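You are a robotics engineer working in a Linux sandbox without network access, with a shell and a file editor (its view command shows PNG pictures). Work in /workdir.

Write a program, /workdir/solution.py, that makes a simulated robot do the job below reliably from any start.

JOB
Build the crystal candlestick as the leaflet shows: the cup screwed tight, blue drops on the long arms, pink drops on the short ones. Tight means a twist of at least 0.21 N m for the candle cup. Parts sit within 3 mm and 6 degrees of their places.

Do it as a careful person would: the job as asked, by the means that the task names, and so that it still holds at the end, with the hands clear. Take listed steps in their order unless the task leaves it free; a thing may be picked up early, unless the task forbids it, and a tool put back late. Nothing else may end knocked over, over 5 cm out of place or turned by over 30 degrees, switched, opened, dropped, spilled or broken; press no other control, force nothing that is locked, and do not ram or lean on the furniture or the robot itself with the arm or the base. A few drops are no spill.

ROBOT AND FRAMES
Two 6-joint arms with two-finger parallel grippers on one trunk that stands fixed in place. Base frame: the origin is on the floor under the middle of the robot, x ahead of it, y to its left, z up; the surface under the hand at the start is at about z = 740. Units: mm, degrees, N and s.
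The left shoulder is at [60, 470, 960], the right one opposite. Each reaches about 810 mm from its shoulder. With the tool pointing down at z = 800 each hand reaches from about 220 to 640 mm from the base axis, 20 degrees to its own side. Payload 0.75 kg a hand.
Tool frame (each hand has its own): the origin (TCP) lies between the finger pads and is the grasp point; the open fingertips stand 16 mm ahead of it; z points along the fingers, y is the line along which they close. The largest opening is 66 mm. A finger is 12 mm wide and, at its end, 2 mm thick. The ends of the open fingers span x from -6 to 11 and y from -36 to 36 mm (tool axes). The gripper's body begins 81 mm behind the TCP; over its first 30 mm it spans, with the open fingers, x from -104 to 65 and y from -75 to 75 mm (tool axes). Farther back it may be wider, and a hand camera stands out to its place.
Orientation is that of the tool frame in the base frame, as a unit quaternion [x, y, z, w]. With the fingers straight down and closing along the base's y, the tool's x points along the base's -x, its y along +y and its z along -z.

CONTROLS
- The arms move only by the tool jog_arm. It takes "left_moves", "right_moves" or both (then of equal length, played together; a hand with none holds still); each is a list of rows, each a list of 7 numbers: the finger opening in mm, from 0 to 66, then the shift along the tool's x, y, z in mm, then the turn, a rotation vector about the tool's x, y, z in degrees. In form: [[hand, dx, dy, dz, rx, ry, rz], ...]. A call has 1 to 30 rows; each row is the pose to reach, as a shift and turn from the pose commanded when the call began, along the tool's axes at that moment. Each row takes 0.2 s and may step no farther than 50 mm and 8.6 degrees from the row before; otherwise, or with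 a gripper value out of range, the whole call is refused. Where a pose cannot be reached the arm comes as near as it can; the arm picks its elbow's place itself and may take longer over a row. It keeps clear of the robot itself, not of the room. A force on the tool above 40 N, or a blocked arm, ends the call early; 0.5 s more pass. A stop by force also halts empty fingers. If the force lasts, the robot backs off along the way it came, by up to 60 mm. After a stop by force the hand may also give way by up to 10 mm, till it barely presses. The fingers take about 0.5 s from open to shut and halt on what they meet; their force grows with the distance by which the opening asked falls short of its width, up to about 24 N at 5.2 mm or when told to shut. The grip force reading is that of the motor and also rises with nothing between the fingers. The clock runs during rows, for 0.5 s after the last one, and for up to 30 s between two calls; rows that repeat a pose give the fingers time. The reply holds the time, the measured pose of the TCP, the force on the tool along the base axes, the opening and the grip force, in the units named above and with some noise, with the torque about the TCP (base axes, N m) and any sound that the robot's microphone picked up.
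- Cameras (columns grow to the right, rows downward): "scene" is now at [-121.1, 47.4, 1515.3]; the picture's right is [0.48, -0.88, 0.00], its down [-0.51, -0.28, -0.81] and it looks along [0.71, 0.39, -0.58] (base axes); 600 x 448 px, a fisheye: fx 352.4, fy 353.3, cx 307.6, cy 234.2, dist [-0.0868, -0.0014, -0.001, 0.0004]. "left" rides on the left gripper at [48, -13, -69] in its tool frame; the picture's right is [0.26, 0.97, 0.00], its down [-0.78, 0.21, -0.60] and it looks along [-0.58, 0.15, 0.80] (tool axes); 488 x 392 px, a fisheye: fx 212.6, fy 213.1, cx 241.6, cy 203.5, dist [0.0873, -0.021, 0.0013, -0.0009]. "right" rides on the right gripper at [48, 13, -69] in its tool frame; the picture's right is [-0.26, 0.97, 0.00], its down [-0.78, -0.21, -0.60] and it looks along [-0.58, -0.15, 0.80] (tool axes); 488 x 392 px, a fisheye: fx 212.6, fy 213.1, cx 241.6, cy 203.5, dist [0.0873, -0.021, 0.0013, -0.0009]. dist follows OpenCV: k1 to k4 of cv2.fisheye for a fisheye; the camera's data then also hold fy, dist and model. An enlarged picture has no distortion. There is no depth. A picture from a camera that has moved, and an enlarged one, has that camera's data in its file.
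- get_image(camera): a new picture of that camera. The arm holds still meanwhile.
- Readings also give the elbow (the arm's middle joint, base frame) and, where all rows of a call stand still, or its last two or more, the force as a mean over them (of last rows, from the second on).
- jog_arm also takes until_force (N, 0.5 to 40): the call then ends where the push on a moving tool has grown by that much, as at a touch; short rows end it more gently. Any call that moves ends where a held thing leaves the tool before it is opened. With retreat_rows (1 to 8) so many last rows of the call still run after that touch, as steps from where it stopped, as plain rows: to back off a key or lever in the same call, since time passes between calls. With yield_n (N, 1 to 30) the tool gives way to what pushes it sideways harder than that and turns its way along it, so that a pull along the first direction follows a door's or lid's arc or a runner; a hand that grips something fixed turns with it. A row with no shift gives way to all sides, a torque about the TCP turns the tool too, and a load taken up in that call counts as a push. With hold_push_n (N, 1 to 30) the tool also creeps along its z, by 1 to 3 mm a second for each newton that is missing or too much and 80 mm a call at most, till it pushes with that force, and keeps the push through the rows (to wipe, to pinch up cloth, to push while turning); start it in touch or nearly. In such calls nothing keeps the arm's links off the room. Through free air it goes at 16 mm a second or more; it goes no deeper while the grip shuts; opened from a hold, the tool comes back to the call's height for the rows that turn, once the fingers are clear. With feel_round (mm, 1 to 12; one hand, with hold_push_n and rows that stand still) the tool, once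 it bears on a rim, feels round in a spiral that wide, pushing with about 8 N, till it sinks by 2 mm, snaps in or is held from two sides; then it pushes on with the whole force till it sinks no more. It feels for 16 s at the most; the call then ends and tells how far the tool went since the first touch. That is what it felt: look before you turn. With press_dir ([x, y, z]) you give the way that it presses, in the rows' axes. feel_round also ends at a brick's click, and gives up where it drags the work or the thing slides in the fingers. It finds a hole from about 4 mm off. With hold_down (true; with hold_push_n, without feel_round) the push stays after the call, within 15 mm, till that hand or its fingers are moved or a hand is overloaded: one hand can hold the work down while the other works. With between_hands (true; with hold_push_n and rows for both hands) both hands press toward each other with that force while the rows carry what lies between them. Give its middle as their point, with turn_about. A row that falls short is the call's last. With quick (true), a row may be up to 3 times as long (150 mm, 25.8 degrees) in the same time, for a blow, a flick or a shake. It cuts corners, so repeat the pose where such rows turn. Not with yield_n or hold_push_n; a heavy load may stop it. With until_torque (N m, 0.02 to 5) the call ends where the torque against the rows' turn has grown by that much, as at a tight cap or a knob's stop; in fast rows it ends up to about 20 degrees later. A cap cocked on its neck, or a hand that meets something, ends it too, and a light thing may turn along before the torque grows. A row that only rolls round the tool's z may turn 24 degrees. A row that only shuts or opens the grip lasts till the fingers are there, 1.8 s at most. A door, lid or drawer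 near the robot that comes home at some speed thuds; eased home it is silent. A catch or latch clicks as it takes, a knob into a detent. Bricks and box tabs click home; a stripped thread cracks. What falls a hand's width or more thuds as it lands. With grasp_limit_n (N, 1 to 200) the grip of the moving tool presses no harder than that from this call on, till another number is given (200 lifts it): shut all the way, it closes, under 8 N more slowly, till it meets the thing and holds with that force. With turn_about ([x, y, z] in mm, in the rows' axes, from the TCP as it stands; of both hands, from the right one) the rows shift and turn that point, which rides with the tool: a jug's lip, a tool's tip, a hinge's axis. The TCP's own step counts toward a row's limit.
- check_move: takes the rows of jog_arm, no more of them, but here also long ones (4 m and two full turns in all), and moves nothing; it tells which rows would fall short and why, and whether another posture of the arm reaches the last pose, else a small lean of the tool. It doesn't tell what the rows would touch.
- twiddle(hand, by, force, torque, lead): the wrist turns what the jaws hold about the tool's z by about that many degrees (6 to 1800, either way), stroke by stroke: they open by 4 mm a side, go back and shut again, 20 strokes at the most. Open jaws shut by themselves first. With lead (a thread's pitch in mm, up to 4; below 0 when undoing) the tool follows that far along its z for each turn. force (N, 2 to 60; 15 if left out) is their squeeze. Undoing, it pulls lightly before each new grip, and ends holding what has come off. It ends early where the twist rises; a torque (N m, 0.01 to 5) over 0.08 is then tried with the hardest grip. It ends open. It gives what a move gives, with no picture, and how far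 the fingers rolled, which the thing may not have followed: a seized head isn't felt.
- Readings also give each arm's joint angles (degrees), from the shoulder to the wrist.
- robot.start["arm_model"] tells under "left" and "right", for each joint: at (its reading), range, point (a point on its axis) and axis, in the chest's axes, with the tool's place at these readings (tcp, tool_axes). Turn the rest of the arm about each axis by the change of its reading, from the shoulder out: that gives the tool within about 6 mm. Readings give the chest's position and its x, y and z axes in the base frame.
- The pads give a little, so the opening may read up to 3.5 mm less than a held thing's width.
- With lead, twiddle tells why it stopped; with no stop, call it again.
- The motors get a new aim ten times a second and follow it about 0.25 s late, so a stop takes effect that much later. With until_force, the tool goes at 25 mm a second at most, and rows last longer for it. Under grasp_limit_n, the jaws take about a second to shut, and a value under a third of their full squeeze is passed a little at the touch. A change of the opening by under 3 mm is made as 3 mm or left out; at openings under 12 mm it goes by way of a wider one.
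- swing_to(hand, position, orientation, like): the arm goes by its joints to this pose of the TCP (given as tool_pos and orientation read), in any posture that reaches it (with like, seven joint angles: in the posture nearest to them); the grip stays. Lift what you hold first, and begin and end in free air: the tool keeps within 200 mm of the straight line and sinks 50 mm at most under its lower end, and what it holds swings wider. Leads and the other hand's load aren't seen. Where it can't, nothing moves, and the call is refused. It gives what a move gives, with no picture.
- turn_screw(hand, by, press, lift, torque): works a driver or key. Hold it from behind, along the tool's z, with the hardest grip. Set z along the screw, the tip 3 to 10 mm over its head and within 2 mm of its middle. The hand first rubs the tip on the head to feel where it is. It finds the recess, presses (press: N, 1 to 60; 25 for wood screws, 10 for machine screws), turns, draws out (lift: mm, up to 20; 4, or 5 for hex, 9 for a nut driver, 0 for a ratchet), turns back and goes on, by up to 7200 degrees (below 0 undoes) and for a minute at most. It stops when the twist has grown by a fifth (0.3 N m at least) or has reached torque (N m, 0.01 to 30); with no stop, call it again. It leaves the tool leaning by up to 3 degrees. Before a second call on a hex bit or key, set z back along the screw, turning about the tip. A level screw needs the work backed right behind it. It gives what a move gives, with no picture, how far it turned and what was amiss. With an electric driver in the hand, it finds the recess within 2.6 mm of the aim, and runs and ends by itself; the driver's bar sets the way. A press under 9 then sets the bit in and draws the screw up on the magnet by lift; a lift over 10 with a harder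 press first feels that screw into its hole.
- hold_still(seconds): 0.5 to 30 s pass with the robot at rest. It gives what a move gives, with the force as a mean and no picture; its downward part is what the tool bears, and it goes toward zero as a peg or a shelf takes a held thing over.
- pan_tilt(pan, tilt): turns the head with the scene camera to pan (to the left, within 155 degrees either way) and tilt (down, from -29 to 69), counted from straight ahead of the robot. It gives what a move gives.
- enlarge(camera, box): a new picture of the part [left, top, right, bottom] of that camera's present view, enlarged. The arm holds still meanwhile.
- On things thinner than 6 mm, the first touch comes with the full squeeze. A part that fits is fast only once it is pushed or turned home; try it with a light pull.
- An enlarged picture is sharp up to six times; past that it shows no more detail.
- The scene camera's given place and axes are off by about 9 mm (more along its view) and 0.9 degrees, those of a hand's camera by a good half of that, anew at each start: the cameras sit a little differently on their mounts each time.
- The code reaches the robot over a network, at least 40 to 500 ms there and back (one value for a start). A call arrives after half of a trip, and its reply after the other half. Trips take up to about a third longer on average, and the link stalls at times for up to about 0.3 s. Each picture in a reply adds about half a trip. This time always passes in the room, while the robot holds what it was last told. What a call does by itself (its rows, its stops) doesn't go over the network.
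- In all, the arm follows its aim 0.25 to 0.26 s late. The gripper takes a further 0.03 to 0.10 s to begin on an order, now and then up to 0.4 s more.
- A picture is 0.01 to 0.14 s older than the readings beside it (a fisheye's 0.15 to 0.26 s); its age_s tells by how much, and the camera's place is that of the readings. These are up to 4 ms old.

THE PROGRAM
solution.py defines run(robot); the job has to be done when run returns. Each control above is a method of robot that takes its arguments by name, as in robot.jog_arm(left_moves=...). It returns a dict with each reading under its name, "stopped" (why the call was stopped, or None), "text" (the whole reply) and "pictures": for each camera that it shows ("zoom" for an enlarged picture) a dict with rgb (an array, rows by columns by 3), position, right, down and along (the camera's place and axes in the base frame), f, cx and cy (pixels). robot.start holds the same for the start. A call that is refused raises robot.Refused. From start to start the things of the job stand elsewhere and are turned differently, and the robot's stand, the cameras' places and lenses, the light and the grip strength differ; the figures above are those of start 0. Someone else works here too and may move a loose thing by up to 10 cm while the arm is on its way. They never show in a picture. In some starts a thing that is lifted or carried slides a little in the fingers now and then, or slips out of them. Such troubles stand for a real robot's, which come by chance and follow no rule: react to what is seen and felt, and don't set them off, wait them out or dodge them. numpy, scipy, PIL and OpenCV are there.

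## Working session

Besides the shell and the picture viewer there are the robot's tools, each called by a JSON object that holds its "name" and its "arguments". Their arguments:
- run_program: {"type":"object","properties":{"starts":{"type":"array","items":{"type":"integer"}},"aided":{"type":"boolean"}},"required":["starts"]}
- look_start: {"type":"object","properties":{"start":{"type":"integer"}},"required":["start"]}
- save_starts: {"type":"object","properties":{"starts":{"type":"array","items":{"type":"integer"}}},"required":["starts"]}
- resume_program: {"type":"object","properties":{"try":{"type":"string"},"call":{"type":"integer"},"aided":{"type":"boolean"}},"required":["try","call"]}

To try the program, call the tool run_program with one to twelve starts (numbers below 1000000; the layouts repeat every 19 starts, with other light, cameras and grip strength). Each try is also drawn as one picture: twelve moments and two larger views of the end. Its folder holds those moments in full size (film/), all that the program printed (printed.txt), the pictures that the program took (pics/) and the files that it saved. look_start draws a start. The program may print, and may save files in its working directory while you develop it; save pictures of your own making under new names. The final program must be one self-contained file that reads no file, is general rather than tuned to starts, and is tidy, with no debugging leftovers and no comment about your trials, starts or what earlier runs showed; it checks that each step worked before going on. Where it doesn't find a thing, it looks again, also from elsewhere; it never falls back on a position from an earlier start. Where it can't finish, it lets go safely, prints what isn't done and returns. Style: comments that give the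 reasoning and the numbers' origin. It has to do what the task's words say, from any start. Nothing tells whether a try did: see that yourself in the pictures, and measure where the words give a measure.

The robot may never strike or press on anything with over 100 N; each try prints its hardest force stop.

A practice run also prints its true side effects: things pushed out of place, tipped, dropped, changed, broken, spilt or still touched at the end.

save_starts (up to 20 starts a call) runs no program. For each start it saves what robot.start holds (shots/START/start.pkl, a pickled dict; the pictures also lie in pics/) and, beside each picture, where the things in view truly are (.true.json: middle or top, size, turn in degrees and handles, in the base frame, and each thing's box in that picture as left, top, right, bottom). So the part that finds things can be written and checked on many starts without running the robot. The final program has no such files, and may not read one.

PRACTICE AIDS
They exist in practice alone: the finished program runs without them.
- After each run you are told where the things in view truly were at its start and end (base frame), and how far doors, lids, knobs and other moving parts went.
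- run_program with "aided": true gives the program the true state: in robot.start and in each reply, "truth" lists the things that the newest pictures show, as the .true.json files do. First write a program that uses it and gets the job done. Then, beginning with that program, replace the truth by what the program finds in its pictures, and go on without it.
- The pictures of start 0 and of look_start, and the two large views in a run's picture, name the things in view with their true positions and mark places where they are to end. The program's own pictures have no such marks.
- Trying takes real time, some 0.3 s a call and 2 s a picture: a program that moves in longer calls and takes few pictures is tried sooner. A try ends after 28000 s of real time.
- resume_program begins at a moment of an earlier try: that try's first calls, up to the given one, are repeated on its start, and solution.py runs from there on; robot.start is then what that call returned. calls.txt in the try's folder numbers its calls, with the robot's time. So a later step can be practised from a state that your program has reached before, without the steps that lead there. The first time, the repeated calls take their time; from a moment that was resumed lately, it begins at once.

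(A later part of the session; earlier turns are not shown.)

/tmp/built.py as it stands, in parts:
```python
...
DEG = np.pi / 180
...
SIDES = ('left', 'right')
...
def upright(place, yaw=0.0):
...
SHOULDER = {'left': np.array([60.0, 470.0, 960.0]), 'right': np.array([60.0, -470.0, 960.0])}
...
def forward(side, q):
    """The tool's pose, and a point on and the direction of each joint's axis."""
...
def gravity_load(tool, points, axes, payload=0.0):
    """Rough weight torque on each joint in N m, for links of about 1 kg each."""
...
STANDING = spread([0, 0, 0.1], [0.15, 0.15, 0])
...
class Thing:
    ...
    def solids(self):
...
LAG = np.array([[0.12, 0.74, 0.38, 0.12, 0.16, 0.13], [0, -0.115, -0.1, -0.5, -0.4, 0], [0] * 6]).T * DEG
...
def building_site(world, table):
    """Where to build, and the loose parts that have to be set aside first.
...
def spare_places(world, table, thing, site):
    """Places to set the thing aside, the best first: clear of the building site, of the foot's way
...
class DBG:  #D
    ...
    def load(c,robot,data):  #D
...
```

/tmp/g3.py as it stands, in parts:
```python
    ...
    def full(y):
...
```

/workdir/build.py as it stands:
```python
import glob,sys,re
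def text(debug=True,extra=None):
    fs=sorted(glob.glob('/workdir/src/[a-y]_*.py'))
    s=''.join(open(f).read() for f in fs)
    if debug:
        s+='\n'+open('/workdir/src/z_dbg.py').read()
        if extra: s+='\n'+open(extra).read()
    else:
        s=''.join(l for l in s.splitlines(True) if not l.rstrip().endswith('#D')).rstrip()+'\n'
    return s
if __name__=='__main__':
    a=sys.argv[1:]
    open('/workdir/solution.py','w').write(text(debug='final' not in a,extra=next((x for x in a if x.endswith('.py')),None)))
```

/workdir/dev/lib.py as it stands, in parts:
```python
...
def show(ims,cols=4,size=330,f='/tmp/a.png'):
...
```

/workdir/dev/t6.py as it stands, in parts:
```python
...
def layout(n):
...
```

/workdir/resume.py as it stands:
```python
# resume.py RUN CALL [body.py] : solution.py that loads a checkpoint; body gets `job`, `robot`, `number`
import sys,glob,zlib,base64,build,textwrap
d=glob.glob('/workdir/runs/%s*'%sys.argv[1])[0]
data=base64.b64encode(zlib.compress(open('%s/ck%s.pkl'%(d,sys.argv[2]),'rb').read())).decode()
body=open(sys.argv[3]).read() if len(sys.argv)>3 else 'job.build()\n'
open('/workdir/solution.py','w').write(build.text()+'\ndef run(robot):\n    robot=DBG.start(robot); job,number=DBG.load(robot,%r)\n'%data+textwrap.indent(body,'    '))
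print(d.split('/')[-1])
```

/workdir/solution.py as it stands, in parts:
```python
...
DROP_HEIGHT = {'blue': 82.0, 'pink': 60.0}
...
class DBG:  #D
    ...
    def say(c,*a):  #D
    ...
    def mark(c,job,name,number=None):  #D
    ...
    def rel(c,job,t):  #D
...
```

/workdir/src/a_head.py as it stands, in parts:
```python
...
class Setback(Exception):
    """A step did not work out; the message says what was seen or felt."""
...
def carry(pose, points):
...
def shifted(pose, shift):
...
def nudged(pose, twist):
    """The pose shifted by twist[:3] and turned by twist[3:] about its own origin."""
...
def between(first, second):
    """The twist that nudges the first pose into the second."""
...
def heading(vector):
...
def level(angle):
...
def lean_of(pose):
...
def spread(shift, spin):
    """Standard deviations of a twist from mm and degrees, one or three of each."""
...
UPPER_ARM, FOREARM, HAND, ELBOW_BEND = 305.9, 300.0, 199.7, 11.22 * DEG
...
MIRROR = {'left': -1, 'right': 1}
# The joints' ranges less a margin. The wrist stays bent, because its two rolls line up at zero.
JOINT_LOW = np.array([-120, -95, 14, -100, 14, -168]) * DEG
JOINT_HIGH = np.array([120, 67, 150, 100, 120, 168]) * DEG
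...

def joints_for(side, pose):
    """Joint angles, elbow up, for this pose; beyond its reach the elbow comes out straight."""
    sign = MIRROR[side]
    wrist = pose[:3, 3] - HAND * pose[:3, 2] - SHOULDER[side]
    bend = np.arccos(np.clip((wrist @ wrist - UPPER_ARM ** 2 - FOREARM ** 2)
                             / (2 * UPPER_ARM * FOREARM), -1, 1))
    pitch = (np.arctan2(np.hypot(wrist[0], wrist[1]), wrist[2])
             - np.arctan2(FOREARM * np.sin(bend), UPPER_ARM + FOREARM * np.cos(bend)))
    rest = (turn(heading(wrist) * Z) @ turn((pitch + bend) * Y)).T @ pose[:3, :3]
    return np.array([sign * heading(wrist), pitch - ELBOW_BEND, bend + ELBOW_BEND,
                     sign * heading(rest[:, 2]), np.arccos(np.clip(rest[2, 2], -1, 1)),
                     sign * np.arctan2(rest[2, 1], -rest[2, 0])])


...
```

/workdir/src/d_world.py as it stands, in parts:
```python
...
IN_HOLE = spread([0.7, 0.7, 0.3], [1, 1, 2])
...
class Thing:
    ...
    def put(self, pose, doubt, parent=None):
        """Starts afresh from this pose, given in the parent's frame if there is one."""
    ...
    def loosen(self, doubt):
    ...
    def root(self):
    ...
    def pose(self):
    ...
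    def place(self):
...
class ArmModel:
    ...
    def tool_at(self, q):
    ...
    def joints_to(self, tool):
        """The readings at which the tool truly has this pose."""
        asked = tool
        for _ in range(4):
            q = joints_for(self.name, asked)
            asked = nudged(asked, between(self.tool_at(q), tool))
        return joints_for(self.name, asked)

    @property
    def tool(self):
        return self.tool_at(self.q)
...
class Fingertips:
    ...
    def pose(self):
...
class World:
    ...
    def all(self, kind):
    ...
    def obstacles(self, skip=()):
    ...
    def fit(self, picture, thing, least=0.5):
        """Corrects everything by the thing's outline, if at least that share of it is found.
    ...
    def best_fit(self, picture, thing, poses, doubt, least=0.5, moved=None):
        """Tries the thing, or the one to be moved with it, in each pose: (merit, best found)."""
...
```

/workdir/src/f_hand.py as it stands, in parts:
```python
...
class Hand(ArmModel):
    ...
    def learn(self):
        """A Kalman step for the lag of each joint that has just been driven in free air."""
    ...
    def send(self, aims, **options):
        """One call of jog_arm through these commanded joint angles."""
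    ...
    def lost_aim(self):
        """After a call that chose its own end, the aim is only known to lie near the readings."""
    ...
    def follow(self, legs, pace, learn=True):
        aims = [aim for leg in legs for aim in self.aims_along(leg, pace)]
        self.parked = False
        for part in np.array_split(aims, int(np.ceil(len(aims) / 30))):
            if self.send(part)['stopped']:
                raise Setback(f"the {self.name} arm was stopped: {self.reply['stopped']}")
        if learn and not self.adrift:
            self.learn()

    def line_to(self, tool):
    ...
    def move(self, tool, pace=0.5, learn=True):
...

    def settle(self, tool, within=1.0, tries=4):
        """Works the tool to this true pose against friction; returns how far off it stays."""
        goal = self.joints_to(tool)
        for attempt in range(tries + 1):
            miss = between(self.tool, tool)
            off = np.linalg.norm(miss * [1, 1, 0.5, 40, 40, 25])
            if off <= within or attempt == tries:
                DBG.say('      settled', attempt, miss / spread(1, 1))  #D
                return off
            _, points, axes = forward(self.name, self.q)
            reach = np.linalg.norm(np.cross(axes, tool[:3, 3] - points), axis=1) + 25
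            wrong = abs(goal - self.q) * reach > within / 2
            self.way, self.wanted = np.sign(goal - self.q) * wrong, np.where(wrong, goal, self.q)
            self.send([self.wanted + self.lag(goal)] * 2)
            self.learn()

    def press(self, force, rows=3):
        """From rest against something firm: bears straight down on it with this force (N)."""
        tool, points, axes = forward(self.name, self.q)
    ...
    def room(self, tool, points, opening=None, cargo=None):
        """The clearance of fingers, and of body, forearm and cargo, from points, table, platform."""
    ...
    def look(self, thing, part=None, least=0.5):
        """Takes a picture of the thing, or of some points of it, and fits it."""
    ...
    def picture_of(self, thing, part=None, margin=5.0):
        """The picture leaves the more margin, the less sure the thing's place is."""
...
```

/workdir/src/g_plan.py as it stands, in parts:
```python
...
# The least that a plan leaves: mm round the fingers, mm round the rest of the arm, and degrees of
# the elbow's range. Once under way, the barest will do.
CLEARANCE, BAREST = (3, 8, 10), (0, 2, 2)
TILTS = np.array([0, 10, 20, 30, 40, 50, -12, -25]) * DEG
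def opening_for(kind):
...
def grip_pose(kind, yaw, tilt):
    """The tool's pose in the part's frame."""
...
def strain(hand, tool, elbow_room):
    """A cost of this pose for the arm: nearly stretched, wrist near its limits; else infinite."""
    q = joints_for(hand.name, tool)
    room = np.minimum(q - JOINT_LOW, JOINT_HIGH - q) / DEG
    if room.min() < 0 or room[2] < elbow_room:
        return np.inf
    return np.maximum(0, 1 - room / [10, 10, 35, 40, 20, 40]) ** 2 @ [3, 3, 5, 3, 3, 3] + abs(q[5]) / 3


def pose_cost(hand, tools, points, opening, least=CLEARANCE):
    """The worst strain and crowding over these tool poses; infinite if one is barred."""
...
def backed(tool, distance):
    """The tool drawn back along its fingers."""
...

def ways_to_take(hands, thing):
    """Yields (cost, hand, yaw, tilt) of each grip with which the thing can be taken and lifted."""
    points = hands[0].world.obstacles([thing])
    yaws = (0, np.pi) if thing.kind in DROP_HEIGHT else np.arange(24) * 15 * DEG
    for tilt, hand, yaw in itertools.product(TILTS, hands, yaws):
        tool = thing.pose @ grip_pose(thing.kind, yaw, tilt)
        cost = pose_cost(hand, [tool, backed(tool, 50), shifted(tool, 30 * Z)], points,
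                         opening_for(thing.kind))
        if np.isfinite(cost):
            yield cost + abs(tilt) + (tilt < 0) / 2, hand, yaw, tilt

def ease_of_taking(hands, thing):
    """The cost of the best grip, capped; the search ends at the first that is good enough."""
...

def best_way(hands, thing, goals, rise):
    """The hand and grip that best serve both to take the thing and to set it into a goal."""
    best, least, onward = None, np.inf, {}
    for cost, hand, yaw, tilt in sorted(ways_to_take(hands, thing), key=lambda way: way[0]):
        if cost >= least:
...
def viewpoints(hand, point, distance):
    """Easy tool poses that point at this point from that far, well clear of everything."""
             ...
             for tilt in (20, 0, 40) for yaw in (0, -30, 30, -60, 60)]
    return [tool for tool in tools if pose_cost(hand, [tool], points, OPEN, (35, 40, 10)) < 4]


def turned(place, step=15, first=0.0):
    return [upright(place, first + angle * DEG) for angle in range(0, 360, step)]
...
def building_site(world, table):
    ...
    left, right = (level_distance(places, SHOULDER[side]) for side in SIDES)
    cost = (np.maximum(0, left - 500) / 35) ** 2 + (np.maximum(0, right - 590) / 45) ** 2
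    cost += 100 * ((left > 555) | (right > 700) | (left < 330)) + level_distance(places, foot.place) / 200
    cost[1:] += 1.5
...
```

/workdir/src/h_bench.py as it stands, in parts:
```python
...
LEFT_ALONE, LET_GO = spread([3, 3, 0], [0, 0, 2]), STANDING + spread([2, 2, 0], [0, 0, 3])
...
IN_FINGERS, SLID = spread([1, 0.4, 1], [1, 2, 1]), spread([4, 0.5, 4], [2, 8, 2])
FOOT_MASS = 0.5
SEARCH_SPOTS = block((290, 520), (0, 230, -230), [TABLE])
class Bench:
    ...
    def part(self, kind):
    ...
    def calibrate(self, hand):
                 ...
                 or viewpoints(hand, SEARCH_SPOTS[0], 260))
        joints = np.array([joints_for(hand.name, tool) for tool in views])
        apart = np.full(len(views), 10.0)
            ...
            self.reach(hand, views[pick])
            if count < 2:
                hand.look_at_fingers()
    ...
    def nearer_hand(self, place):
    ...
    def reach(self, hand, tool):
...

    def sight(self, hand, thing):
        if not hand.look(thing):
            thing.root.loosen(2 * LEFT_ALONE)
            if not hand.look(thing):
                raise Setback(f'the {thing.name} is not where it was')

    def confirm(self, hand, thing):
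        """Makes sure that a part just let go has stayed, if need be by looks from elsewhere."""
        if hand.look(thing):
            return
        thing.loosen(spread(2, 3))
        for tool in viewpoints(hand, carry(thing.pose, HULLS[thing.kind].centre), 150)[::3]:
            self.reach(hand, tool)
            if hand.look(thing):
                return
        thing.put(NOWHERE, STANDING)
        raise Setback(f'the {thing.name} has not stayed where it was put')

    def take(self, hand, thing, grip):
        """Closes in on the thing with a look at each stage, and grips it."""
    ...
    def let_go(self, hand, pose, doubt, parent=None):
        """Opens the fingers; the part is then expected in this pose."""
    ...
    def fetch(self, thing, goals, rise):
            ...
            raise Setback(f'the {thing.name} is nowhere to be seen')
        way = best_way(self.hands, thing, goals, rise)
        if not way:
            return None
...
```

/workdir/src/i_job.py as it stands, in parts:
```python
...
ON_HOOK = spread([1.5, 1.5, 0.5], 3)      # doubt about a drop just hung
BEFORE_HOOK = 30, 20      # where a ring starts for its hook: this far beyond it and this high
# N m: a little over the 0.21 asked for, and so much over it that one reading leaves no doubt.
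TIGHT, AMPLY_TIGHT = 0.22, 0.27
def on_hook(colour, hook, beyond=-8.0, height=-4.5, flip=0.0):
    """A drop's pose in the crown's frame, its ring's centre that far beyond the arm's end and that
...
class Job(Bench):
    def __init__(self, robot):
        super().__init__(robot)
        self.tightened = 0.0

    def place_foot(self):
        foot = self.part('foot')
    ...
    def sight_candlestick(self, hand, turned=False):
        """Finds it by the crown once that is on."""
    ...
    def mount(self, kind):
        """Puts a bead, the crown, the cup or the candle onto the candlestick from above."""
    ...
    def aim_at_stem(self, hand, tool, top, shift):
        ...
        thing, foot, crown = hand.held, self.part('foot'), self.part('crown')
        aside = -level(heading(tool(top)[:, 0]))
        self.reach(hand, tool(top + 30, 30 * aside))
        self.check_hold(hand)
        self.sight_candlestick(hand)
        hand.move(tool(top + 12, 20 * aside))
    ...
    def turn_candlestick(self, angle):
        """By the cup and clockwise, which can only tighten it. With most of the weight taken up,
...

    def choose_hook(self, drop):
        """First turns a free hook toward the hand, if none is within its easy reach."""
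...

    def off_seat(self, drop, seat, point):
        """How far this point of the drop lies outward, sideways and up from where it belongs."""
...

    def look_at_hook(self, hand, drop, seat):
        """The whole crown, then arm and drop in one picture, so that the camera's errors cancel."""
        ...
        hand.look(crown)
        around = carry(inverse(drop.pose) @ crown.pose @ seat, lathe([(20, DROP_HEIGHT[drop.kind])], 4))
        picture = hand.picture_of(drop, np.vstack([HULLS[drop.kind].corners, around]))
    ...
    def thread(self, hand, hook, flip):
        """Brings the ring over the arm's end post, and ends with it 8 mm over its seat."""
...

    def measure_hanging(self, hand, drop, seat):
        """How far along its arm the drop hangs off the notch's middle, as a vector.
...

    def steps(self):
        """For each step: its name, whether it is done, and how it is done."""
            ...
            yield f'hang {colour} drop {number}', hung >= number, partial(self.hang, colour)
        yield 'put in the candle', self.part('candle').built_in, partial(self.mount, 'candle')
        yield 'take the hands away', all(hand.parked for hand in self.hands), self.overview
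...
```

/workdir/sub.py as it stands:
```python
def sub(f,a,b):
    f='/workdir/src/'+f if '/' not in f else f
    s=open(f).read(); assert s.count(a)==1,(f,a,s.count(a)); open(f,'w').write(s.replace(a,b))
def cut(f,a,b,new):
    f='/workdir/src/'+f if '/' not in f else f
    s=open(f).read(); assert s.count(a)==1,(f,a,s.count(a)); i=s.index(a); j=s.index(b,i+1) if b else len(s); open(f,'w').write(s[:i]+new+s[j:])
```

```bash
cd /workdir && cat > /tmp/r.py <<'E'
exec(open('/workdir/dev/lib.py').read())
for d in sorted(glob.glob('/workdir/runs/02[36]*')):
    M=pickle.load(open(d+'/moves.pkl','rb')); R=[]
    for m in M:
        if m['o']: continue
        lag=(LAG*np.c_[m['way'],gravity_load(*forward(m['side'],m['q']),m['payload']),np.ones(6)]).sum(1)
        R.append(np.r_[(m['aim']-m['q']-lag)/DEG, np.linalg.norm(forward(m['side'],m['q'])[0][:3,3]-forward(m['side'],m['wanted'])[0][:3,3]),m['n'],m['q'][2]/DEG])
    R=np.array(R); k=(R[:,7]>=4)&(R[:,7]<15)
    print(d[14:],len(R),abs(R[k,:7]).max(0),'minq2',R[:,8].min().round(1))
E
python3 /tmp/r.py
```

```text
023_start1 483 [ 0.37  1.27  1.99  0.83  1.04  1.12 12.41] minq2 14.3
023_start2 330 [0.27 0.96 1.78 0.47 1.02 1.3  9.65] minq2 32.7
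023_start7 381 [ 0.3   1.11  1.18  0.66  0.86  1.12 12.2 ] minq2 12.1
023_start9 425 [ 0.3   0.75  1.59  0.73  0.8   0.82 13.84] minq2 29.6
026_start10 109 [ 11.22  18.47  85.24   1.25  54.17  22.77 345.89] minq2 12.9
026_start11 398 [ 0.25  0.98  1.25  0.55  0.92  1.35 12.95] minq2 34.0
026_start12 290 [ 2.57  5.53 13.95  1.43  8.    5.66 35.5 ] minq2 15.3
026_start18 43 [ 0.21  0.88  0.88  0.29  0.86  0.47 11.33] minq2 22.3
026_start3 396 [ 0.24  0.68  1.3   0.72  1.03  1.64 11.26] minq2 15.0
026_start5 373 [ 0.4   2.47  7.86  0.59  4.27  1.14 16.2 ] minq2 15.4
026_start6 370 [0.26 1.06 1.12 0.5  0.96 1.03 9.88] minq2 26.4
026_start8 379 [ 0.35  1.25  0.98  0.59  0.8   1.62 10.13] minq2 37.5
```

```bash
cd /workdir && python3 rep.py 026 60 | grep -o "dev .*yaw<=[0-9]*\|turns [0-9 ]*"; python3 rep.py 023 60 | grep -o "dev .*yaw<=[0-9]*\|turns [0-9 ]*"; grep -h "first look\|released" runs/026_start3/log.txt | head -30
```

```text
turns 90 90 90 60 90 75 
dev -3.2 -1.0 -1.7 -2.4 0.0 0.0 1.0 0.0 tilt<=3 yaw<=0
turns 135 90 120 90 
dev -1.2 0.3 -0.4 -0.5 -0.3 1.1 -0.3 1.2 tilt<=4 yaw<=4
turns 30 90 90 45 90 
dev -2.0 -1.0 -0.1 -0.1 0.4 -1.0 -0.1 -0.1 tilt<=3 yaw<=1
turns 45 75 90 90 90 
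dev 0.0 -1.4 -0.7 -1.4 0.5 1.0 0.0 0.5 tilt<=4 yaw<=1
turns  
turns 75 75 60 90 90 
dev -0.7 -1.5 1.3 -0.7 0.2 0.2 0.2 -0.8 tilt<=4 yaw<=1
turns  
dev 0.3 tilt<=2 yaw<=1
turns  
turns 45 90 60 90 
dev 0.5 -0.8 0.5 0.5 0.1 -0.9 -1.2 0.1 tilt<=2 yaw<=4
turns 90 135 90 
dev -2.8 0.0 -1.0 -3.2 0.2 1.5 0.6 -1.6 tilt<=3 yaw<=4
turns 60 75 90 90 
dev -0.1 -2.0 -0.1 -1.0 1.2 -0.1 -0.1 2.6 tilt<=3 yaw<=1
turns 90 90 30 60 90 90 
dev -1.8 0.4 1.0 -1.2 0.5 -1.5 -0.4 0.5 tilt<=2 yaw<=3
   first look [-0.3  0.6  0. ] 0.9252462008865325
   released [-1.   0.7 -0.3] [-1.   0.4 -0.3] 0.9097764005651087 TRUE r-L -8.8 off -0.2 ringz -5.0 yaw -1 tilt 1/0
   first look [-0.3  0.7  0. ] 1.0
   released [-0.7  0.8 -0.2] [-0.8  0.3 -0.2] 1.0 TRUE r-L -8.3 off 0.3 ringz -5.0 yaw -1 tilt 1/0
   first look [-0.7  0.8  0.1] 1.1
   released [-0.9  0.9 -0.1] [-1.   0.3 -0.1] 1.0 TRUE r-L -9.8 off 0.6 ringz -5.0 yaw 0 tilt 1/0
   first look [-1.   0.5  0.1] 0.7469803833454305
   released [-1.5  0.6 -0.1] [-1.6  0.2 -0.1] 0.7083853577694381 TRUE r-L -10.2 off 0.7 ringz -5.0 yaw 0 tilt 1/0
   first look [ 0.6  0.8 -0. ] 2.6
   released [ 0.6  0.8 -0.1] [ 0.5 -0.1 -0.1] 2.6 TRUE r-L -7.6 off 0.9 ringz -5.0 yaw 0 tilt 3/0
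   first look [0.1 0.4 0. ] 0.44045878967262425
   released [ 0.1  0.4 -0.1] [-0.   0.3 -0.1] 0.3507580262353068 TRUE r-L -9.0 off 1.4 ringz -5.0 yaw 0 tilt 1/0
   first look [ 0.8  0.4 -0. ] 0.5283104944659589
   released [ 0.8  0.4 -0.1] [ 0.8  0.2 -0.1] 0.48036308291824514 TRUE r-L -6.9 off 1.6 ringz -5.0 yaw 0 tilt 1/0
   first look [-0.3  0.8  0. ] 3.0
   released [-0.4  0.9 -0.1] [-0.5 -0.1 -0.1] 2.9 TRUE r-L -9.0 off 0.9 ringz -5.0 yaw 0 tilt 3/0
```

```bash
cd /workdir && cat > /tmp/e.py <<'E'
from sub import *
# 1. never at full stretch
sub('a_head.py',"""# The joints' ranges less a margin. The wrist stays bent, because its two rolls line up at zero.
JOINT_LOW = np.array([-120, -95, 14,""","""# The joints' ranges less a margin. Elbow and wrist stay bent: a straight elbow may fold the other
# way, and the two rolls of a straight wrist line up.
JOINT_LOW = np.array([-120, -95, 17,""")
sub('a_head.py','''def joints_for(side, pose):
    """Joint angles, elbow up, for this pose; beyond its reach the elbow comes out straight."""''',
'''def joints_for(side, pose, least_bend=0.0):
    """Joint angles, elbow up, for this pose or the nearest that leaves the elbow so far bent."""''')
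sub('a_head.py',"(2 * UPPER_ARM * FOREARM), -1, 1))","(2 * UPPER_ARM * FOREARM), -1, np.cos(least_bend)))")
sub('d_world.py','''"""The readings at which the tool truly has this pose."""''','''"""The readings at which the tool truly has this pose; just out of range if it's too far."""''')
sub('d_world.py',"        return joints_for(self.name, asked)\n\n    @property\n    def tool","        return joints_for(self.name, asked, JOINT_LOW[2] - ELBOW_BEND - 1e-6)\n\n    @property\n    def tool")
sub('g_plan.py',"(3, 8, 10), (0, 2, 2)","(3, 8, 7), (0, 2, 0)")
sub('g_plan.py',"[10, 10, 35, 40, 20, 40]","[10, 10, 32, 40, 20, 40]")
sub('g_plan.py',"(35, 40, 10)","(35, 40, 7)")
sub('g_plan.py',"left - 500) / 35","left - 480) / 35")
sub('g_plan.py',"left > 555","left > 535")
sub('f_hand.py',"""        if learn and not self.adrift:
            self.learn()
""","""        miss = between(forward(self.name, self.q)[0], forward(self.name, self.wanted)[0])
        if np.linalg.norm(miss / spread(25, 10)) > 1:     # twice what friction can explain
            self.lost_aim()
            raise Setback(f'the {self.name} arm has not gone where it was sent')
        if learn and not self.adrift:
            self.learn()
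""")
cut('f_hand.py',"    def settle(self, tool","            _, points, axes = forward(self.name, self.q)\n            reach",'''    def settle(self, tool, within=1.0, tries=4):
        """Works the tool to this true pose against friction, as near as it gets in so many tries."""
        goal = self.joints_to(tool)
        for attempt in range(tries + 1):
            miss = between(self.tool, tool)
            off = np.linalg.norm(miss * [1, 1, 0.5, 40, 40, 25])
            if off <= within or (attempt == tries and off < 6):
                DBG.say('      settled', attempt, miss / spread(1, 1))  #D
                return
''')
sub('f_hand.py',"""            self.send([self.wanted + self.lag(goal)] * 2)
            self.learn()
""","""            self.send([self.wanted + self.lag(goal)] * 2)
            self.learn()
        self.lost_aim()
        raise Setback(f'the {self.name} arm stays {off:.0f} mm off its goal')
""")
sub('i_job.py',"""        aside = -level(heading(tool(top)[:, 0]))
""","""        aside = -level(heading(tool(top)[:, 0]))
        aside *= next((share for share in (1, 0.7, 0.4)
                       if np.isfinite(strain(hand, tool(top + 30, 30 * share * aside), 3))), 0)
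""")
# 2. tight grips
cut('g_plan.py',"def ways_to_take","def ease_of_taking",'''def ways_to_take(hands, thing, cramped=False):
    """Yields (cost, hand, yaw, tilt) of each grip with which the thing can be taken and lifted.

    For a cramped place it tries three times as many turns, and makes do with less room.
    """
    points = hands[0].world.obstacles([thing])
    step = 180 if thing.kind in DROP_HEIGHT else 5 if cramped else 15
    tilts = np.arange(-25, 56, 5) * DEG if cramped else TILTS
    for tilt, hand, yaw in itertools.product(tilts, hands, np.arange(0, 360, step) * DEG):
        tool = thing.pose @ grip_pose(thing.kind, yaw, tilt)
        cost = pose_cost(hand, [tool, backed(tool, 50), shifted(tool, 30 * Z)], points,
                         opening_for(thing.kind), CRAMPED if cramped else CLEARANCE)
        if np.isfinite(cost):
            yield cost + abs(tilt) + (tilt < 0) / 2, hand, yaw, tilt


''')
sub('g_plan.py',"""# the elbow's range. Once under way, the barest will do.
CLEARANCE, BAREST = (3, 8, 7), (0, 2, 0)""","""# the elbow's range. Once under way, the barest will do.
CLEARANCE, CRAMPED, BAREST = (3, 8, 7), (1, 5, 3), (0, 2, 0)""")
sub('g_plan.py',"def best_way(hands, thing, goals, rise):","def best_way(hands, thing, goals, rise, cramped=False):")
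sub('g_plan.py',"in sorted(ways_to_take(hands, thing), key=lambda way: way[0]):","in sorted(ways_to_take(hands, thing, cramped), key=lambda way: way[0]):")
sub('h_bench.py',"        way = best_way(self.hands, thing, goals, rise)\n","        way = (best_way(self.hands, thing, goals, rise)\n               or best_way(self.hands, thing, goals, rise, cramped=True))\n")
# 3. a drop that stands askew in its hole
cut('h_bench.py',"    def sight(self","    def confirm",'''    def sight(self, hand, thing):
        if hand.look(thing):
            return
        thing.root.loosen(2 * LEFT_ALONE)
        if hand.look(thing):
            return
        if isinstance(thing.parent, Holder):
            # A drop that has been brushed may stand turned and askew in its hole.
            picture = hand.picture_of(thing, margin=20)
            poses = turned(thing.base[:3, 3], 20)[:9]
            _, own = self.world.best_fit(picture, thing, poses, ASKEW)
            if own is not None:
                thing.put(own, 2 * IN_HOLE, thing.parent)
                if self.world.fit(picture, thing):
                    return
        raise Setback(f'the {thing.name} is not where it was')

''')
sub('h_bench.py',"FOOT_MASS = 0.5","ASKEW = spread([8, 8, 1], [8, 8, 10])\nFOOT_MASS = 0.5")
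# 4. drops: lead and last inspection
cut('i_job.py',"    def choose_hook","    def off_seat",'''    def turn_for(self, drop, best_way):
        """First turns the candlestick if that makes the best way much easier; returns that way."""
        foot = self.part('foot')
        if best_way()[0] > 3:
            stood, costs = foot.base, {}
            for angle in np.arange(0, 290, 15) * DEG:
                foot.base = nudged(stood, np.r_[0, 0, 0, -angle * Z])
                costs[angle] = best_way()[0] + angle / 2 + (angle > 0)
            foot.base = stood
            if min(costs, key=costs.get):
                self.turn_candlestick(min(costs, key=costs.get))
        cost, *way = best_way()
        if np.isinf(cost):
            raise Setback(f'the hook of the {drop.name} is out of reach')
        DBG.mark(self, 'drop cost %.1f' % cost)  #D
        return way

    def hang(self, colour):
        """Hangs the nearest drop of this colour."""
        drops = [drop for drop in self.world.all(colour) if not (drop.built_in or drop.missing)]
        if not drops:
            raise Setback(f'no {colour} drop is to be seen')
        drop = min(drops, key=lambda drop: drop.place[0])
        taken = [round(heading(other.own[:3, 3]) / (45 * DEG)) % 8
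                 for other in self.world.all(colour) if other.built_in]
        hooks = [hook for hook in range(colour == 'pink', 8, 2) if hook not in taken]
        hand, grip, hook, flip = self.turn_for(drop, partial(self.way_to_hang, drop, hooks))
        self.take(hand, drop, grip)
        hand.move(shifted(hand.tool, 32 * Z), 0.25)
        self.thread(hand, hook, flip)
        self.release_drop(hand, on_hook(colour, hook, flip=flip))
        self.centre_drop(hand, drop, grip, CREEP[colour])

    def release_drop(self, hand, seat):
        DBG.say('   threaded', DBG.rel(self, hand.held))  #D
        hand.move(shifted(hand.tool_at(hand.wanted), -8 * Z), 0.1, learn=False)
        self.let_go(hand, seat, ON_HOOK, self.part('crown'))
        hand.move(backed(hand.tool, 45), 0.3)

    def centre_drop(self, hand, drop, grip, lead=0.0):
        """Shifts a hanging drop till it is that far outward of its notch's middle.

        The ring can slide along the notch by 4 mm either way; all else gravity sets right.
        """
        seat = drop.base
        for attempt in range(4):
            off = self.measure_hanging(hand, drop) - lead
            if (abs(off) < 1.6 and lean_of(drop.pose) < 5 * DEG) or attempt == 3:
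                return
            outward = level(heading(drop.place - self.part('foot').place))
            self.take(hand, drop, grip)
            lifted = shifted(hand.tool, 7 * Z)
            hand.move(lifted, 0.12)
            hand.settle(shifted(lifted, -off * outward), 0.6)
            self.release_drop(hand, seat)

    def stray_drops(self):
        """Measures all drops from two sides; returns those that are near the limits."""
        crown = self.part('crown')
        hand, seen = self.nearer_hand(crown.place), set()
        drops = [thing for thing in self.world.things if thing.parent is crown]
        for drop in drops:
            drop.put(drop.base, ON_HOOK, crown)
        for tool in varied(hand, viewpoints(hand, crown.place, 110), 3):
            self.reach(hand, tool)
            self.sight_candlestick(hand)
            seen.update(drop for drop in drops if self.look_at_hook(hand, drop, drop.base, False))
        for drop in drops:
            if drop not in seen:
                self.confirm(hand, drop)
            DBG.say('   inspected', drop.kind, drop in seen, self.off_seat(drop, drop.base, drop.pivot), self.creep(drop), lean_of(drop.pose) / DEG, DBG.rel(self, drop))  #D
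        return [drop for drop in drops if abs(self.creep(drop)) > 2.2 or lean_of(drop.pose) > 5 * DEG]

    def way_to_shift(self, drop):
        """The best (cost, hand, grip) to take a drop that hangs."""
        return min(((cost, hand, grip_pose(drop.kind, yaw, tilt))
                    for cost, hand, yaw, tilt in ways_to_take(self.hands, drop)),
                   key=lambda way: way[0], default=(np.inf,))

    def check_drops(self):
        """Turning the candlestick shakes the drops that already hang, so all are looked over."""
        for _ in range(3):
            strays = self.stray_drops()
            if not strays:
                break
            for drop in strays:
                hand, grip = self.turn_for(drop, partial(self.way_to_shift, drop))
                hand.grip = opening_for(drop.kind)
                self.reach(hand, backed(drop.pose @ grip, 45))
                drop.put(drop.base, ON_HOOK, drop.parent)
                self.centre_drop(hand, drop, grip)
        self.drops_checked = True

''')
cut('i_job.py',"    def look_at_hook","        around = carry(",'''    def creep(self, drop):
        """How far the middle of a hanging drop lies outward from where it belongs."""
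        return self.off_seat(drop, drop.base, DROP_HEIGHT[drop.kind] / 2 * Z)[0]

    def look_at_hook(self, hand, drop, seat, whole=True):
        """The whole crown, then arm and drop in one picture, so that the camera's errors cancel."""
        crown = self.part('crown')
        if whole:
            self.part('foot').loosen(LEFT_ALONE / 4)
            hand.look(crown)
''')
cut('i_job.py',"    def measure_hanging","    def steps",'''    def measure_hanging(self, hand, drop):
        """Its creep. The hand that hung it looks along the arm, so it also looks from across."""
        ring = carry(drop.pose, drop.pivot)
        outward = level(heading(ring - self.part('foot').place))

        def along_arm(tool):
            ray = carry(tool, hand.mount[:3, 3]) - ring
            return abs(ray @ outward) / np.linalg.norm(ray)

        seen = self.look_at_hook(hand, drop, drop.base)
        for tool in sorted(viewpoints(hand, ring, 85), key=along_arm)[:1]:
            self.reach(hand, tool)
            seen = self.look_at_hook(hand, drop, drop.base) or seen
        if not seen:
            self.confirm(hand, drop)
        DBG.say('   released', self.creep(drop), self.off_seat(drop, drop.base, drop.pivot), lean_of(drop.pose) / DEG, DBG.rel(self, drop))  #D
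        return self.creep(drop)

''')
sub('i_job.py',"        self.tightened = 0.0\n\n","        self.tightened, self.drops_checked = 0.0, False\n\n")
sub('i_job.py',"        yield 'put in the candle'","        yield 'look the drops over', self.drops_checked, self.check_drops\n        yield 'put in the candle'")
sub('i_job.py',"# N m: a little over","# Each turn of the candlestick shakes the drops inward by some 0.2 mm. They are hung that much\n# farther out for each turn that they have ahead, about four for the blue and one for the pink.\nCREEP = {'blue': 0.8, 'pink': 0.2}\n# N m: a little over")
sub('g_plan.py',"def turned(place",'''def varied(hand, tools, count):
    """Yields so many of these tool poses, each as unlike the earlier ones in posture as can be."""
    joints = np.array([joints_for(hand.name, tool) * [2, 2, 2, 1, 1, 0.7] for tool in tools])
    apart = np.full(len(tools), 10.0)
    for _ in range(min(count, len(tools))):
        pick = int(apart.argmax())
        apart = np.minimum(apart, np.linalg.norm(joints - joints[pick], axis=1))
        yield tools[pick]


def turned(place''')
cut('h_bench.py',"        joints = np.array([joints_for(hand.name, tool) for tool in views])","            if count < 2:","""        for count, tool in enumerate(varied(hand, views, 5)):
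            self.reach(hand, tool)
""")
E
python3 /tmp/e.py && python3 build.py && python3 -c "import ast;ast.parse(open('solution.py').read())" && grep -h "MARK put in the candle\|MARK put on the round" runs/026_start{3,18}/log.txt; cat dev/t6.py
```

```text
== call 68 t 122 MARK put on the round bead None
== call 664 t 1283 MARK put in the candle None
== call 75 t 147 MARK put on the round bead None
== call 81 t 162 MARK put on the round bead None
== call 85 t 170 MARK put on the round bead None
== call 89 t 178 MARK put on the round bead None
== call 93 t 186 MARK put on the round bead None
exec(open('/workdir/dev/lib.py').read())
S=pickle.load(open('/workdir/shots/0/start.pkl','rb'))
class R: start=S
def layout(n):
    W=World(); H=[Hand(R,W,s) for s in SIDES]; W.arms=dict(zip(SIDES,H))
    TT=true_things(n)
    for k,T in TT:
        if k=='holder':
            c=min((t for t in TT if t[0] in DROP_HEIGHT),key=lambda t:np.linalg.norm(t[1][:2,3]-T[:2,3]))[0]; W.all(c+' holder')[0].put(T,STANDING)
        elif k not in DROP_HEIGHT: W.all(k)[0].put(T,STANDING)
    back=max(T[0,3] for k,T in TT)+45; x,y=GRID[...,0],GRID[...,1]; table=(x>back-440)&(x>220)&(x<back)&(y>-400)&(y<480)
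    slope=(x>=back)&(x<back+170)&(abs(y)<440); W.clutter=(GRID+(10+1.6*(x-back))[...,None]*Z)[::3,::4][slope[::3,::4]]
    return W,H,table
if __name__=='__main__':
  for n in range(19):
    W,H,table=layout(n); t0=time.time()
    print(n,end=' foot %s '%W.all('foot')[0].place[:2]); site,way=building_site(W,table); o='     '
    for t in way:
        p=spare_places(W,table,t,site); o+=' %s->%s'%(t.kind,p[0][:2] if p else 'NONE')
        if p: t.put(upright(p[0]),STANDING)
    W.all('foot')[0].put(upright(site),STANDING)
    for t in W.things:
        if t.kind in GRIPS and t.kind not in DROP_HEIGHT:
            w=sorted(ways_to_take(H,t),key=lambda w:w[0]); o+=' %s:'%t.kind[:5]+('%s%.0f/%.1f'%(w[0][1].name[0],w[0][3]/DEG,w[0][0]) if w else 'NONE')
    print(o,'%.1fs'%(time.time()-t0))
```

```bash
cd /workdir && timeout 500 python3 dev/t6.py; printf 'job.drops_checked=False\njob.build()\n' > /tmp/b.py; python3 resume.py 026_start3 664 /tmp/b.py
```

```text
0 foot [538. -27.] site [325.  65. 740.] cost 10.7 left 484.0 right 597.0 ['cup', 'candle']
      cup->[495. 155.] candle->[ 390. -100.] foot:l0/0.0 round:l30/1.7 long :r0/0.0 crown:l0/1.0 cup:l0/0.0 candl:r0/0.0 3.9s
1 foot [500. -65.] site [320.  35. 740.] cost 11.1 left 506.8 right 568.0 ['cup', 'candle']
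      cup->[ 285. -250.] candle->[390. 200.] foot:l0/0.0 round:l0/0.3 long :r20/2.1 crown:l0/1.0 cup:r0/0.8 candl:l0/0.0 3.5s
2 foot [331.  77.] site [305. 140. 740.] cost 8.4 left 411.0 right 657.4 ['cup']
      cup->[465. 230.] foot:l0/0.0 round:l-25/1.9 long :l0/0.1 crown:l0/1.1 cup:l0/0.2 candl:l30/0.7 4.9s
3 foot [469.  10.] site [305. 125. 740.] cost 3.9 left 423.1 right 643.5 []
      foot:l0/0.0 round:r40/2.9 long :r0/0.0 crown:l0/1.0 cup:r30/1.0 candl:r0/0.0 2.7s
4 foot [350.   0.] site [305.  40. 740.] cost 2.0 left 494.9 right 565.8 []
      foot:l0/0.0 round:l0/0.2 long :l0/0.0 crown:l10/1.6 cup:l30/0.7 candl:l40/1.4 2.7s
5 foot [550.  22.] site [310. 115. 740.] cost 11.8 left 434.2 right 636.2 ['round bead', 'cup']
      round bead->[315. 245.] cup->[ 465. -145.] foot:l0/0.0 round:l0/0.2 long :r30/0.7 crown:l0/1.0 cup:r0/0.1 candl:r0/0.0 4.4s
6 foot [444.  65.] site [305.  45. 740.] cost 8.0 left 490.6 right 570.3 ['cup']
      cup->[285. 260.] foot:l0/0.0 round:l0/0.1 long :r-12/0.9 crown:l0/2.2 cup:l-12/0.8 candl:l20/0.4 3.6s
7 foot [554.  59.] site [305. 170. 740.] cost 23.3 left 387.3 right 685.3 ['round bead', 'cup', 'candle']
      round bead->[285. 305.] cup->[ 300. -100.] candle->[345. 380.] foot:l0/0.0 round:l-25/1.0 long :r0/0.0 crown:l0/1.0 cup:r0/0.1 candl:l-12/0.8 4.5s
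8 foot [399.  54.] site [330.  65. 740.] cost 1.9 left 486.7 right 599.3 []
      foot:l0/0.0 round:l0/0.0 long :l20/0.6 crown:l0/1.0 cup:r0/0.1 candl:l30/0.6 2.4s
9 foot [525.  -2.] site [320. 125. 740.] cost 8.4 left 432.0 right 649.3 ['round bead']
      round bead->[375. 245.] foot:l0/0.0 round:l0/0.0 long :NONE crown:l0/1.0 cup:l10/0.2 candl:r0/0.0 3.2s
10 foot [544.  20.] site [305.  45. 740.] cost 8.3 left 490.6 right 570.3 ['long bead']
      long bead->[300. -85.] foot:l0/0.0 round:l0/0.2 long :r0/0.2 crown:l0/1.0 cup:r0/0.1 candl:r10/0.2 4.2s
11 foot [403.  22.] site [320.  65. 740.] cost 6.0 left 481.3 right 594.8 ['candle']
      candle->[390. 230.] foot:l0/0.0 round:l0/0.1 long :r0/0.5 crown:l0/1.3 cup:l20/0.5 candl:l0/0.0 2.8s
12 foot [568. 108.] site [305. 105. 740.] cost 11.5 left 439.6 right 625.0 ['round bead', 'cup']
      round bead->[330. 230.] cup->[450. 215.] foot:l0/0.0 round:l0/0.0 long :r20/0.9 crown:l0/1.0 cup:l0/0.0 candl:l20/0.4 3.8s
13 foot [581. 199.] site [315. 115. 740.] cost 17.3 left 437.1 right 638.2 ['long bead', 'cup']
      long bead->[375. 335.] cup->[270. -70.] foot:l0/0.0 round:l0/0.0 long :l0/0.1 crown:l0/1.7 cup:r0/0.6 candl:l0/0.0 4.6s
14 foot [521.  27.] site [320.  65. 740.] cost 6.5 left 481.3 right 594.8 ['round bead']
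      round bead->[390. -70.] foot:l0/0.0 round:r0/0.0 long :r0/0.0 crown:l0/1.0 cup:r20/1.8 candl:r0/0.0 3.8s
15 foot [531.  -1.] site [360.  60. 740.] cost 11.3 left 508.0 right 609.0 ['cup', 'candle']
      cup->[345. 260.] candle->[ 270. -190.] foot:l0/0.0 round:l0/0.4 long :l0/0.0 crown:l0/1.1 cup:l0/0.1 candl:r0/0.1 3.7s
16 foot [389.  34.] site [305.  50. 740.] cost 2.0 left 486.2 right 574.8 []
      foot:l0/0.0 round:l30/0.7 long :r10/0.2 crown:l0/1.4 cup:l0/0.0 candl:r10/0.2 2.2s
17 foot [456.  48.] site [325.  65. 740.] cost 2.2 left 484.0 right 597.0 []
      foot:l0/0.0 round:r0/0.0 long :r0/0.0 crown:l0/1.0 cup:r40/2.7 candl:r-12/0.8 2.8s
18 foot [493.   2.] site [305.  20. 740.] cost 3.3 left 512.4 right 547.8 []
      foot:l0/0.0 round:NONE long :r0/0.0 crown:l0/1.0 cup:l30/0.8 candl:l0/0.0 2.4s
026_start3
```

{"name": "resume_program", "arguments": {"try": "026_start3", "call": 664, "aided": true}}

```text
start 3: the program ran to its end; ended at 1498 s after 154 calls; force stops 0; side effects: none; picture: runs/027_start3/film.png
truly, at the start (base frame, mm): candlestick foot middle [469.0, 10.0, 817.0], turned -93.0 degrees; round stem bead middle [582.0, -11.0, 761.0], turned -121.0 degrees; long stem bead middle [499.0, -339.0, 768.0], turned 83.0 degrees; hook crown middle [463.0, 250.0, 748.0], turned 167.0 degrees; candle middle [346.0, -32.0, 775.0], turned 165.0 degrees; long prism drop middle [314.0, -106.0, 789.0], turned -10.0 degrees; long prism drop middle [359.0, -114.0, 789.0], turned -10.0 degrees; long prism drop middle [405.0, -122.0, 789.0], turned -10.0 degrees; long prism drop middle [450.0, -130.0, 789.0], turned -10.0 degrees; short prism drop middle [427.0, -209.0, 778.0], turned -8.0 degrees; short prism drop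 middle [473.0, -216.0, 778.0], turned -8.0 degrees; short prism drop middle [519.0, -222.0, 778.0], turned -8.0 degrees; short prism drop middle [564.0, -229.0, 778.0], turned -8.0 degrees; candle cup middle [599.0, -98.0, 755.0], turned -108.0 degrees; drop holder middle [382.0, -118.0, 753.0], turned -100.0 degrees; drop holder middle [496.0, -219.0, 753.0], turned -98.0 degrees
truly, at the end (base frame, mm): candlestick foot middle [314.0, 117.0, 817.0], turned 133.0 degrees; round stem bead middle [314.0, 117.0, 793.0], turned 160.0 degrees; long stem bead middle [314.0, 117.0, 842.0], turned -69.0 degrees; hook crown middle [314.0, 117.0, 878.0], turned -47.0 degrees; candle middle [314.0, 117.0, 934.0], turned 132.0 degrees; long prism drop middle [262.0, 171.0, 834.0], turned -47.0 degrees; long prism drop middle [260.0, 65.0, 834.0], turned 43.0 degrees; long prism drop middle [365.0, 63.0, 834.0], turned 133.0 degrees; long prism drop middle [367.0, 168.0, 834.0], turned -137.0 degrees; short prism drop middle [368.0, 116.0, 845.0], turned 178.0 degrees; short prism drop middle [314.0, 171.0, 845.0], turned -92.0 degrees; short prism drop middle [259.0, 118.0, 845.0], turned -2.0 degrees; short prism drop middle [313.0, 63.0, 845.0], turned 88.0 degrees; candle cup middle [314.0, 117.0, 901.0], turned 154.0 degrees; drop holder middle [495.0, -219.0, 753.0], turned -98.0 degrees
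The candlestick is built; the cup took 0.30 N m.
```

```bash
cd /workdir && grep -v "fit#" runs/027_start3/log.txt | cut -c1-170; grep -c REJECTED runs/027_start3/log.txt; grep REJECTED runs/027_start3/log.txt | cut -c1-120 | head -20
```

```text
== call 664 t 0 MARK look the drops over None
   inspected blue True [-3.   0.2  0. ] -2.8 1.9 TRUE r-L -11.2 off 1.8 ringz -5.0 yaw 0 tilt 2/0
   inspected blue True [-0.8  0.   0. ] -0.8791218994948906 1.7 TRUE r-L -9.0 off 1.2 ringz -5.0 yaw 0 tilt 2/0
   inspected blue True [-0.8  0.1  0. ] -0.9997540634816177 2.0 TRUE r-L -9.7 off 0.5 ringz -5.0 yaw 0 tilt 2/0
   inspected blue True [-1.5  0.2  0. ] -1.5 2.3 TRUE r-L -10.4 off 1.2 ringz -5.0 yaw 0 tilt 2/0
   inspected pink True [ 0.7  0.1 -0.1] 0.6364748201897619 3.1 TRUE r-L -8.0 off 0.9 ringz -5.0 yaw 0 tilt 3/0
   inspected pink True [ 0.3  0.3 -0. ] 0.31863236523684046 1.9 TRUE r-L -8.0 off 0.9 ringz -5.0 yaw 0 tilt 2/0
   inspected pink True [ 1.   0.3 -0. ] 1.0 0.7271559132962306 TRUE r-L -7.0 off 0.9 ringz -5.0 yaw 0 tilt 1/0
   inspected pink True [-0.4 -0.2 -0. ] -0.46418940621041427 3.2 TRUE r-L -9.0 off 0.9 ringz -5.0 yaw 0 tilt 3/0
== call 704 t 1326 MARK drop cost 0.0 None
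   released -3.1 [-3.2  0.2  0.2] 2.0 TRUE r-L -11.2 off 1.8 ringz -5.0 yaw 0 tilt 2/0
== call 711 t 1348 take blue left tilt 0.0
      settled 0 [-0.1  0.2  0.4 -0.   0.1  0.2]
   width 18.9
      settled 3 [ 0.1 -0.  -0.2 -0.1 -0.1  0.1]
   threaded TRUE r-L -8.3 off 1.9 ringz 3.0 yaw -1 tilt 2/0
   released -0.26235052149903043 [-0.4  0.1  0. ] 1.6 TRUE r-L -9.0 off 1.2 ringz -5.0 yaw 0 tilt 1/0
   inspected blue True [-0.4  0.1  0. ] -0.32134853325446516 1.4 TRUE r-L -9.0 off 1.2 ringz -5.0 yaw 0 tilt 1/0
   inspected blue True [-0.8  0.1  0. ] -0.9227432319915607 1.7 TRUE r-L -9.0 off 1.2 ringz -5.0 yaw 0 tilt 2/0
   inspected blue True [-0.9  0.2 -0. ] -1.1 1.9 TRUE r-L -9.7 off 0.5 ringz -5.0 yaw 0 tilt 2/0
   inspected blue True [-1.5  0.2  0. ] -1.5 2.2 TRUE r-L -10.4 off 1.2 ringz -5.0 yaw 0 tilt 2/0
   inspected pink True [ 0.7  0.1 -0.1] 0.6273242985205225 3.0 TRUE r-L -8.0 off 0.9 ringz -5.0 yaw 0 tilt 3/0
   inspected pink True [ 0.2  0.2 -0.1] 0.26388298815597605 1.9 TRUE r-L -8.0 off 0.9 ringz -5.0 yaw 0 tilt 2/0
   inspected pink True [ 0.9  0.3 -0. ] 0.9635350450370921 0.7095265764949124 TRUE r-L -7.0 off 0.9 ringz -5.0 yaw 0 tilt 1/0
   inspected pink True [-0.4 -0.2 -0.1] -0.5193920239894764 3.4 TRUE r-L -9.0 off 0.9 ringz -5.0 yaw 0 tilt 3/0
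== call 771 t 1414 MARK put in the candle None
== call 771 t 1414 take candle right tilt 30.0
      settled 0 [-0.2 -0.2  0.6 -0.2 -0.1 -0. ]
   width 19.2
== call 780 t 1448 bring candle
      settled 3 [-0.  -0.2 -0.  -0.   0.4 -0.3]
== call 792 t 1468 MARK over candle None
   down to 170.0 is at [  0.4   0.8 171.8] [1.6, 2.3, 3.4] TRUE [-1. -1.] z 169.5 yaw -1 tilt 1/0 foot [314.0, 117.0] 133
   down to 160.0 is at [ -0.1   0.5 161.2] [-1.5, -2.4, 5.4] TRUE [-1. -1.] z 159.5 yaw -1 tilt 1/0 foot [314.0, 117.0] 133
== call 801 t 1480 MARK take the hands away None
== call 805 t 1489 END
   final round bead TRUE [0. 0.] z 32.0 yaw 27 tilt 0/0 foot [314.0, 117.0] 133
   final long bead TRUE [0. 0.] z 74.0 yaw 158 tilt 0/0 foot [314.0, 117.0] 133
   final crown TRUE [0. 0.] z 130.0 yaw -180 tilt 0/0 foot [314.0, 117.0] 133
   final cup TRUE [0. 0.] z 145.5 yaw 21 tilt 0/0 foot [314.0, 117.0] 133
   final candle TRUE [0. 0.] z 158.5 yaw -1 tilt 0/0 foot [314.0, 117.0] 133
   final blue TRUE r-L -9.0 off 1.2 ringz -5.0 yaw 0 tilt 2/0
   final blue TRUE r-L -9.0 off 1.2 ringz -5.0 yaw 0 tilt 2/0
   final blue TRUE r-L -9.7 off 0.5 ringz -5.0 yaw 0 tilt 2/0
   final blue TRUE r-L -10.4 off 1.2 ringz -5.0 yaw 0 tilt 2/0
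   final pink TRUE r-L -8.0 off 0.9 ringz -5.0 yaw 0 tilt 3/0
   final pink TRUE r-L -8.0 off 1.9 ringz -5.0 yaw 0 tilt 2/0
   final pink TRUE r-L -7.0 off 0.9 ringz -5.0 yaw 0 tilt 2/0
   final pink TRUE r-L -8.0 off 0.9 ringz -5.0 yaw 0 tilt 3/0
0
```

```bash
cd /workdir && cat > /tmp/e.py <<'E'
from sub import *
sub('i_job.py','''        """How far the middle of a hanging drop lies outward from where it belongs."""
        return self.off_seat(drop, drop.base, DROP_HEIGHT[drop.kind] / 2 * Z)[0]''','''        """The like for the middle of a hanging drop."""
        return self.off_seat(drop, drop.base, DROP_HEIGHT[drop.kind] / 2 * Z)''')
sub('i_job.py',"        return [drop for drop in drops if abs(self.creep(drop)) > 2.2 or lean_of(drop.pose) > 5 * DEG]","""        return [drop for drop in drops
                if np.linalg.norm(self.creep(drop)) > 2.5 or lean_of(drop.pose) > 5 * DEG]""")
sub('i_job.py',"off = self.measure_hanging(hand, drop) - lead","off = self.measure_hanging(hand, drop)[0] - lead")
sub('i_job.py','returns those that are near the limits."""','returns those near the limits of 3 mm and 6 degrees."""')
E
python3 /tmp/e.py && python3 build.py && cat > /tmp/t.py <<'E'
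import sys; sys.argv=['x']; __name__='x'
exec(open('/workdir/dev/t6.py').read())
for n,k in ((18,'round bead'),(9,'long bead')):
    W,H,table=layout(n); site,way=building_site(W,table)
    for t in way: t.put(upright(spare_places(W,table,t,site)[0]),STANDING)
    W.all('foot')[0].put(upright(site),STANDING); t=W.all(k)[0]; t0=time.time()
    w=sorted(ways_to_take(H,t,True),key=lambda w:w[0]); print(len(w),[(round(a,1),h.name,round(y/DEG),round(ti/DEG)) for a,h,y,ti in w[:5]],time.time()-t0)
    print(best_way(H,t,turned(site+48*Z),135,True),time.time()-t0)
E
python3 /tmp/t.py
```

```text
site [305.  20. 740.] cost 3.3 left 512.4 right 547.8 []
3 [(np.float64(5.6), 'right', 255, 40), (np.float64(6.3), 'right', 255, 45), (np.float64(6.4), 'right', 255, 35)] 1.028982400894165
(<x.Hand object at 0x7f601f68b390>, array([[ 0.2 ,  0.97, -0.17,  1.33],
       [ 0.74, -0.26, -0.62,  4.97],
       [-0.64,  0.  , -0.77, 27.13],
       [ 0.  ,  0.  ,  0.  ,  1.  ]])) 2.0974745750427246
site [320. 125. 740.] cost 8.4 left 432.0 right 649.3 ['round bead']
6 [(np.float64(4.3), 'right', 345, 45), (np.float64(4.4), 'right', 345, 50), (np.float64(4.5), 'right', 345, 40), (np.float64(4.8), 'right', 340, 45), (np.float64(5.2), 'right', 340, 50)] 0.8603537082672119
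(<x.Hand object at 0x7f6025bfeea0>, array([[-0.68,  0.26,  0.68, -5.46],
       [ 0.18,  0.97, -0.18,  1.46],
       [-0.71,  0.  , -0.71, 33.66],
       [ 0.  ,  0.  ,  0.  ,  1.  ]])) 1.8549714088439941
```

```bash
cd /workdir && cat > /tmp/t.py <<'E'
import sys; sys.argv=['x']; __name__='x'
exec(open('/workdir/dev/t6.py').read())
ims=[]
for n in range(19):
    im=np.full((560,900,3),255,np.uint8)
    P=lambda p:np.c_[450-p[:,1],760-p[:,0]].round().astype(np.int32)
    for s in SIDES: cv2.circle(im,tuple(int(v) for v in P(SHOULDER[s][None])[0]),570,(200,200,200),2)
    W,H,table=layout(n)
    C={'gold':(0,170,220),'dark':(60,60,60),'purple':(200,0,150),'teal':(170,170,0),'blue':(255,80,0),'pink':(180,130,255),'red':(0,0,255),'wood':(150,190,210)}
    for t in W.things:
        for pc,pose in t.solids(): cv2.fillConvexPoly(im,cv2.convexHull(P(carry(pose,pc.corners))),C[pc.colour])
    cv2.putText(im,str(n),(10,60),0,2,(0,0,0),4); cv2.rectangle(im,(0,0),(899,559),(0,0,0),2)
    ims.append(im[:,50:870])
show(ims,4,380)
E
python3 /tmp/t.py
```

```text
(no output)
```

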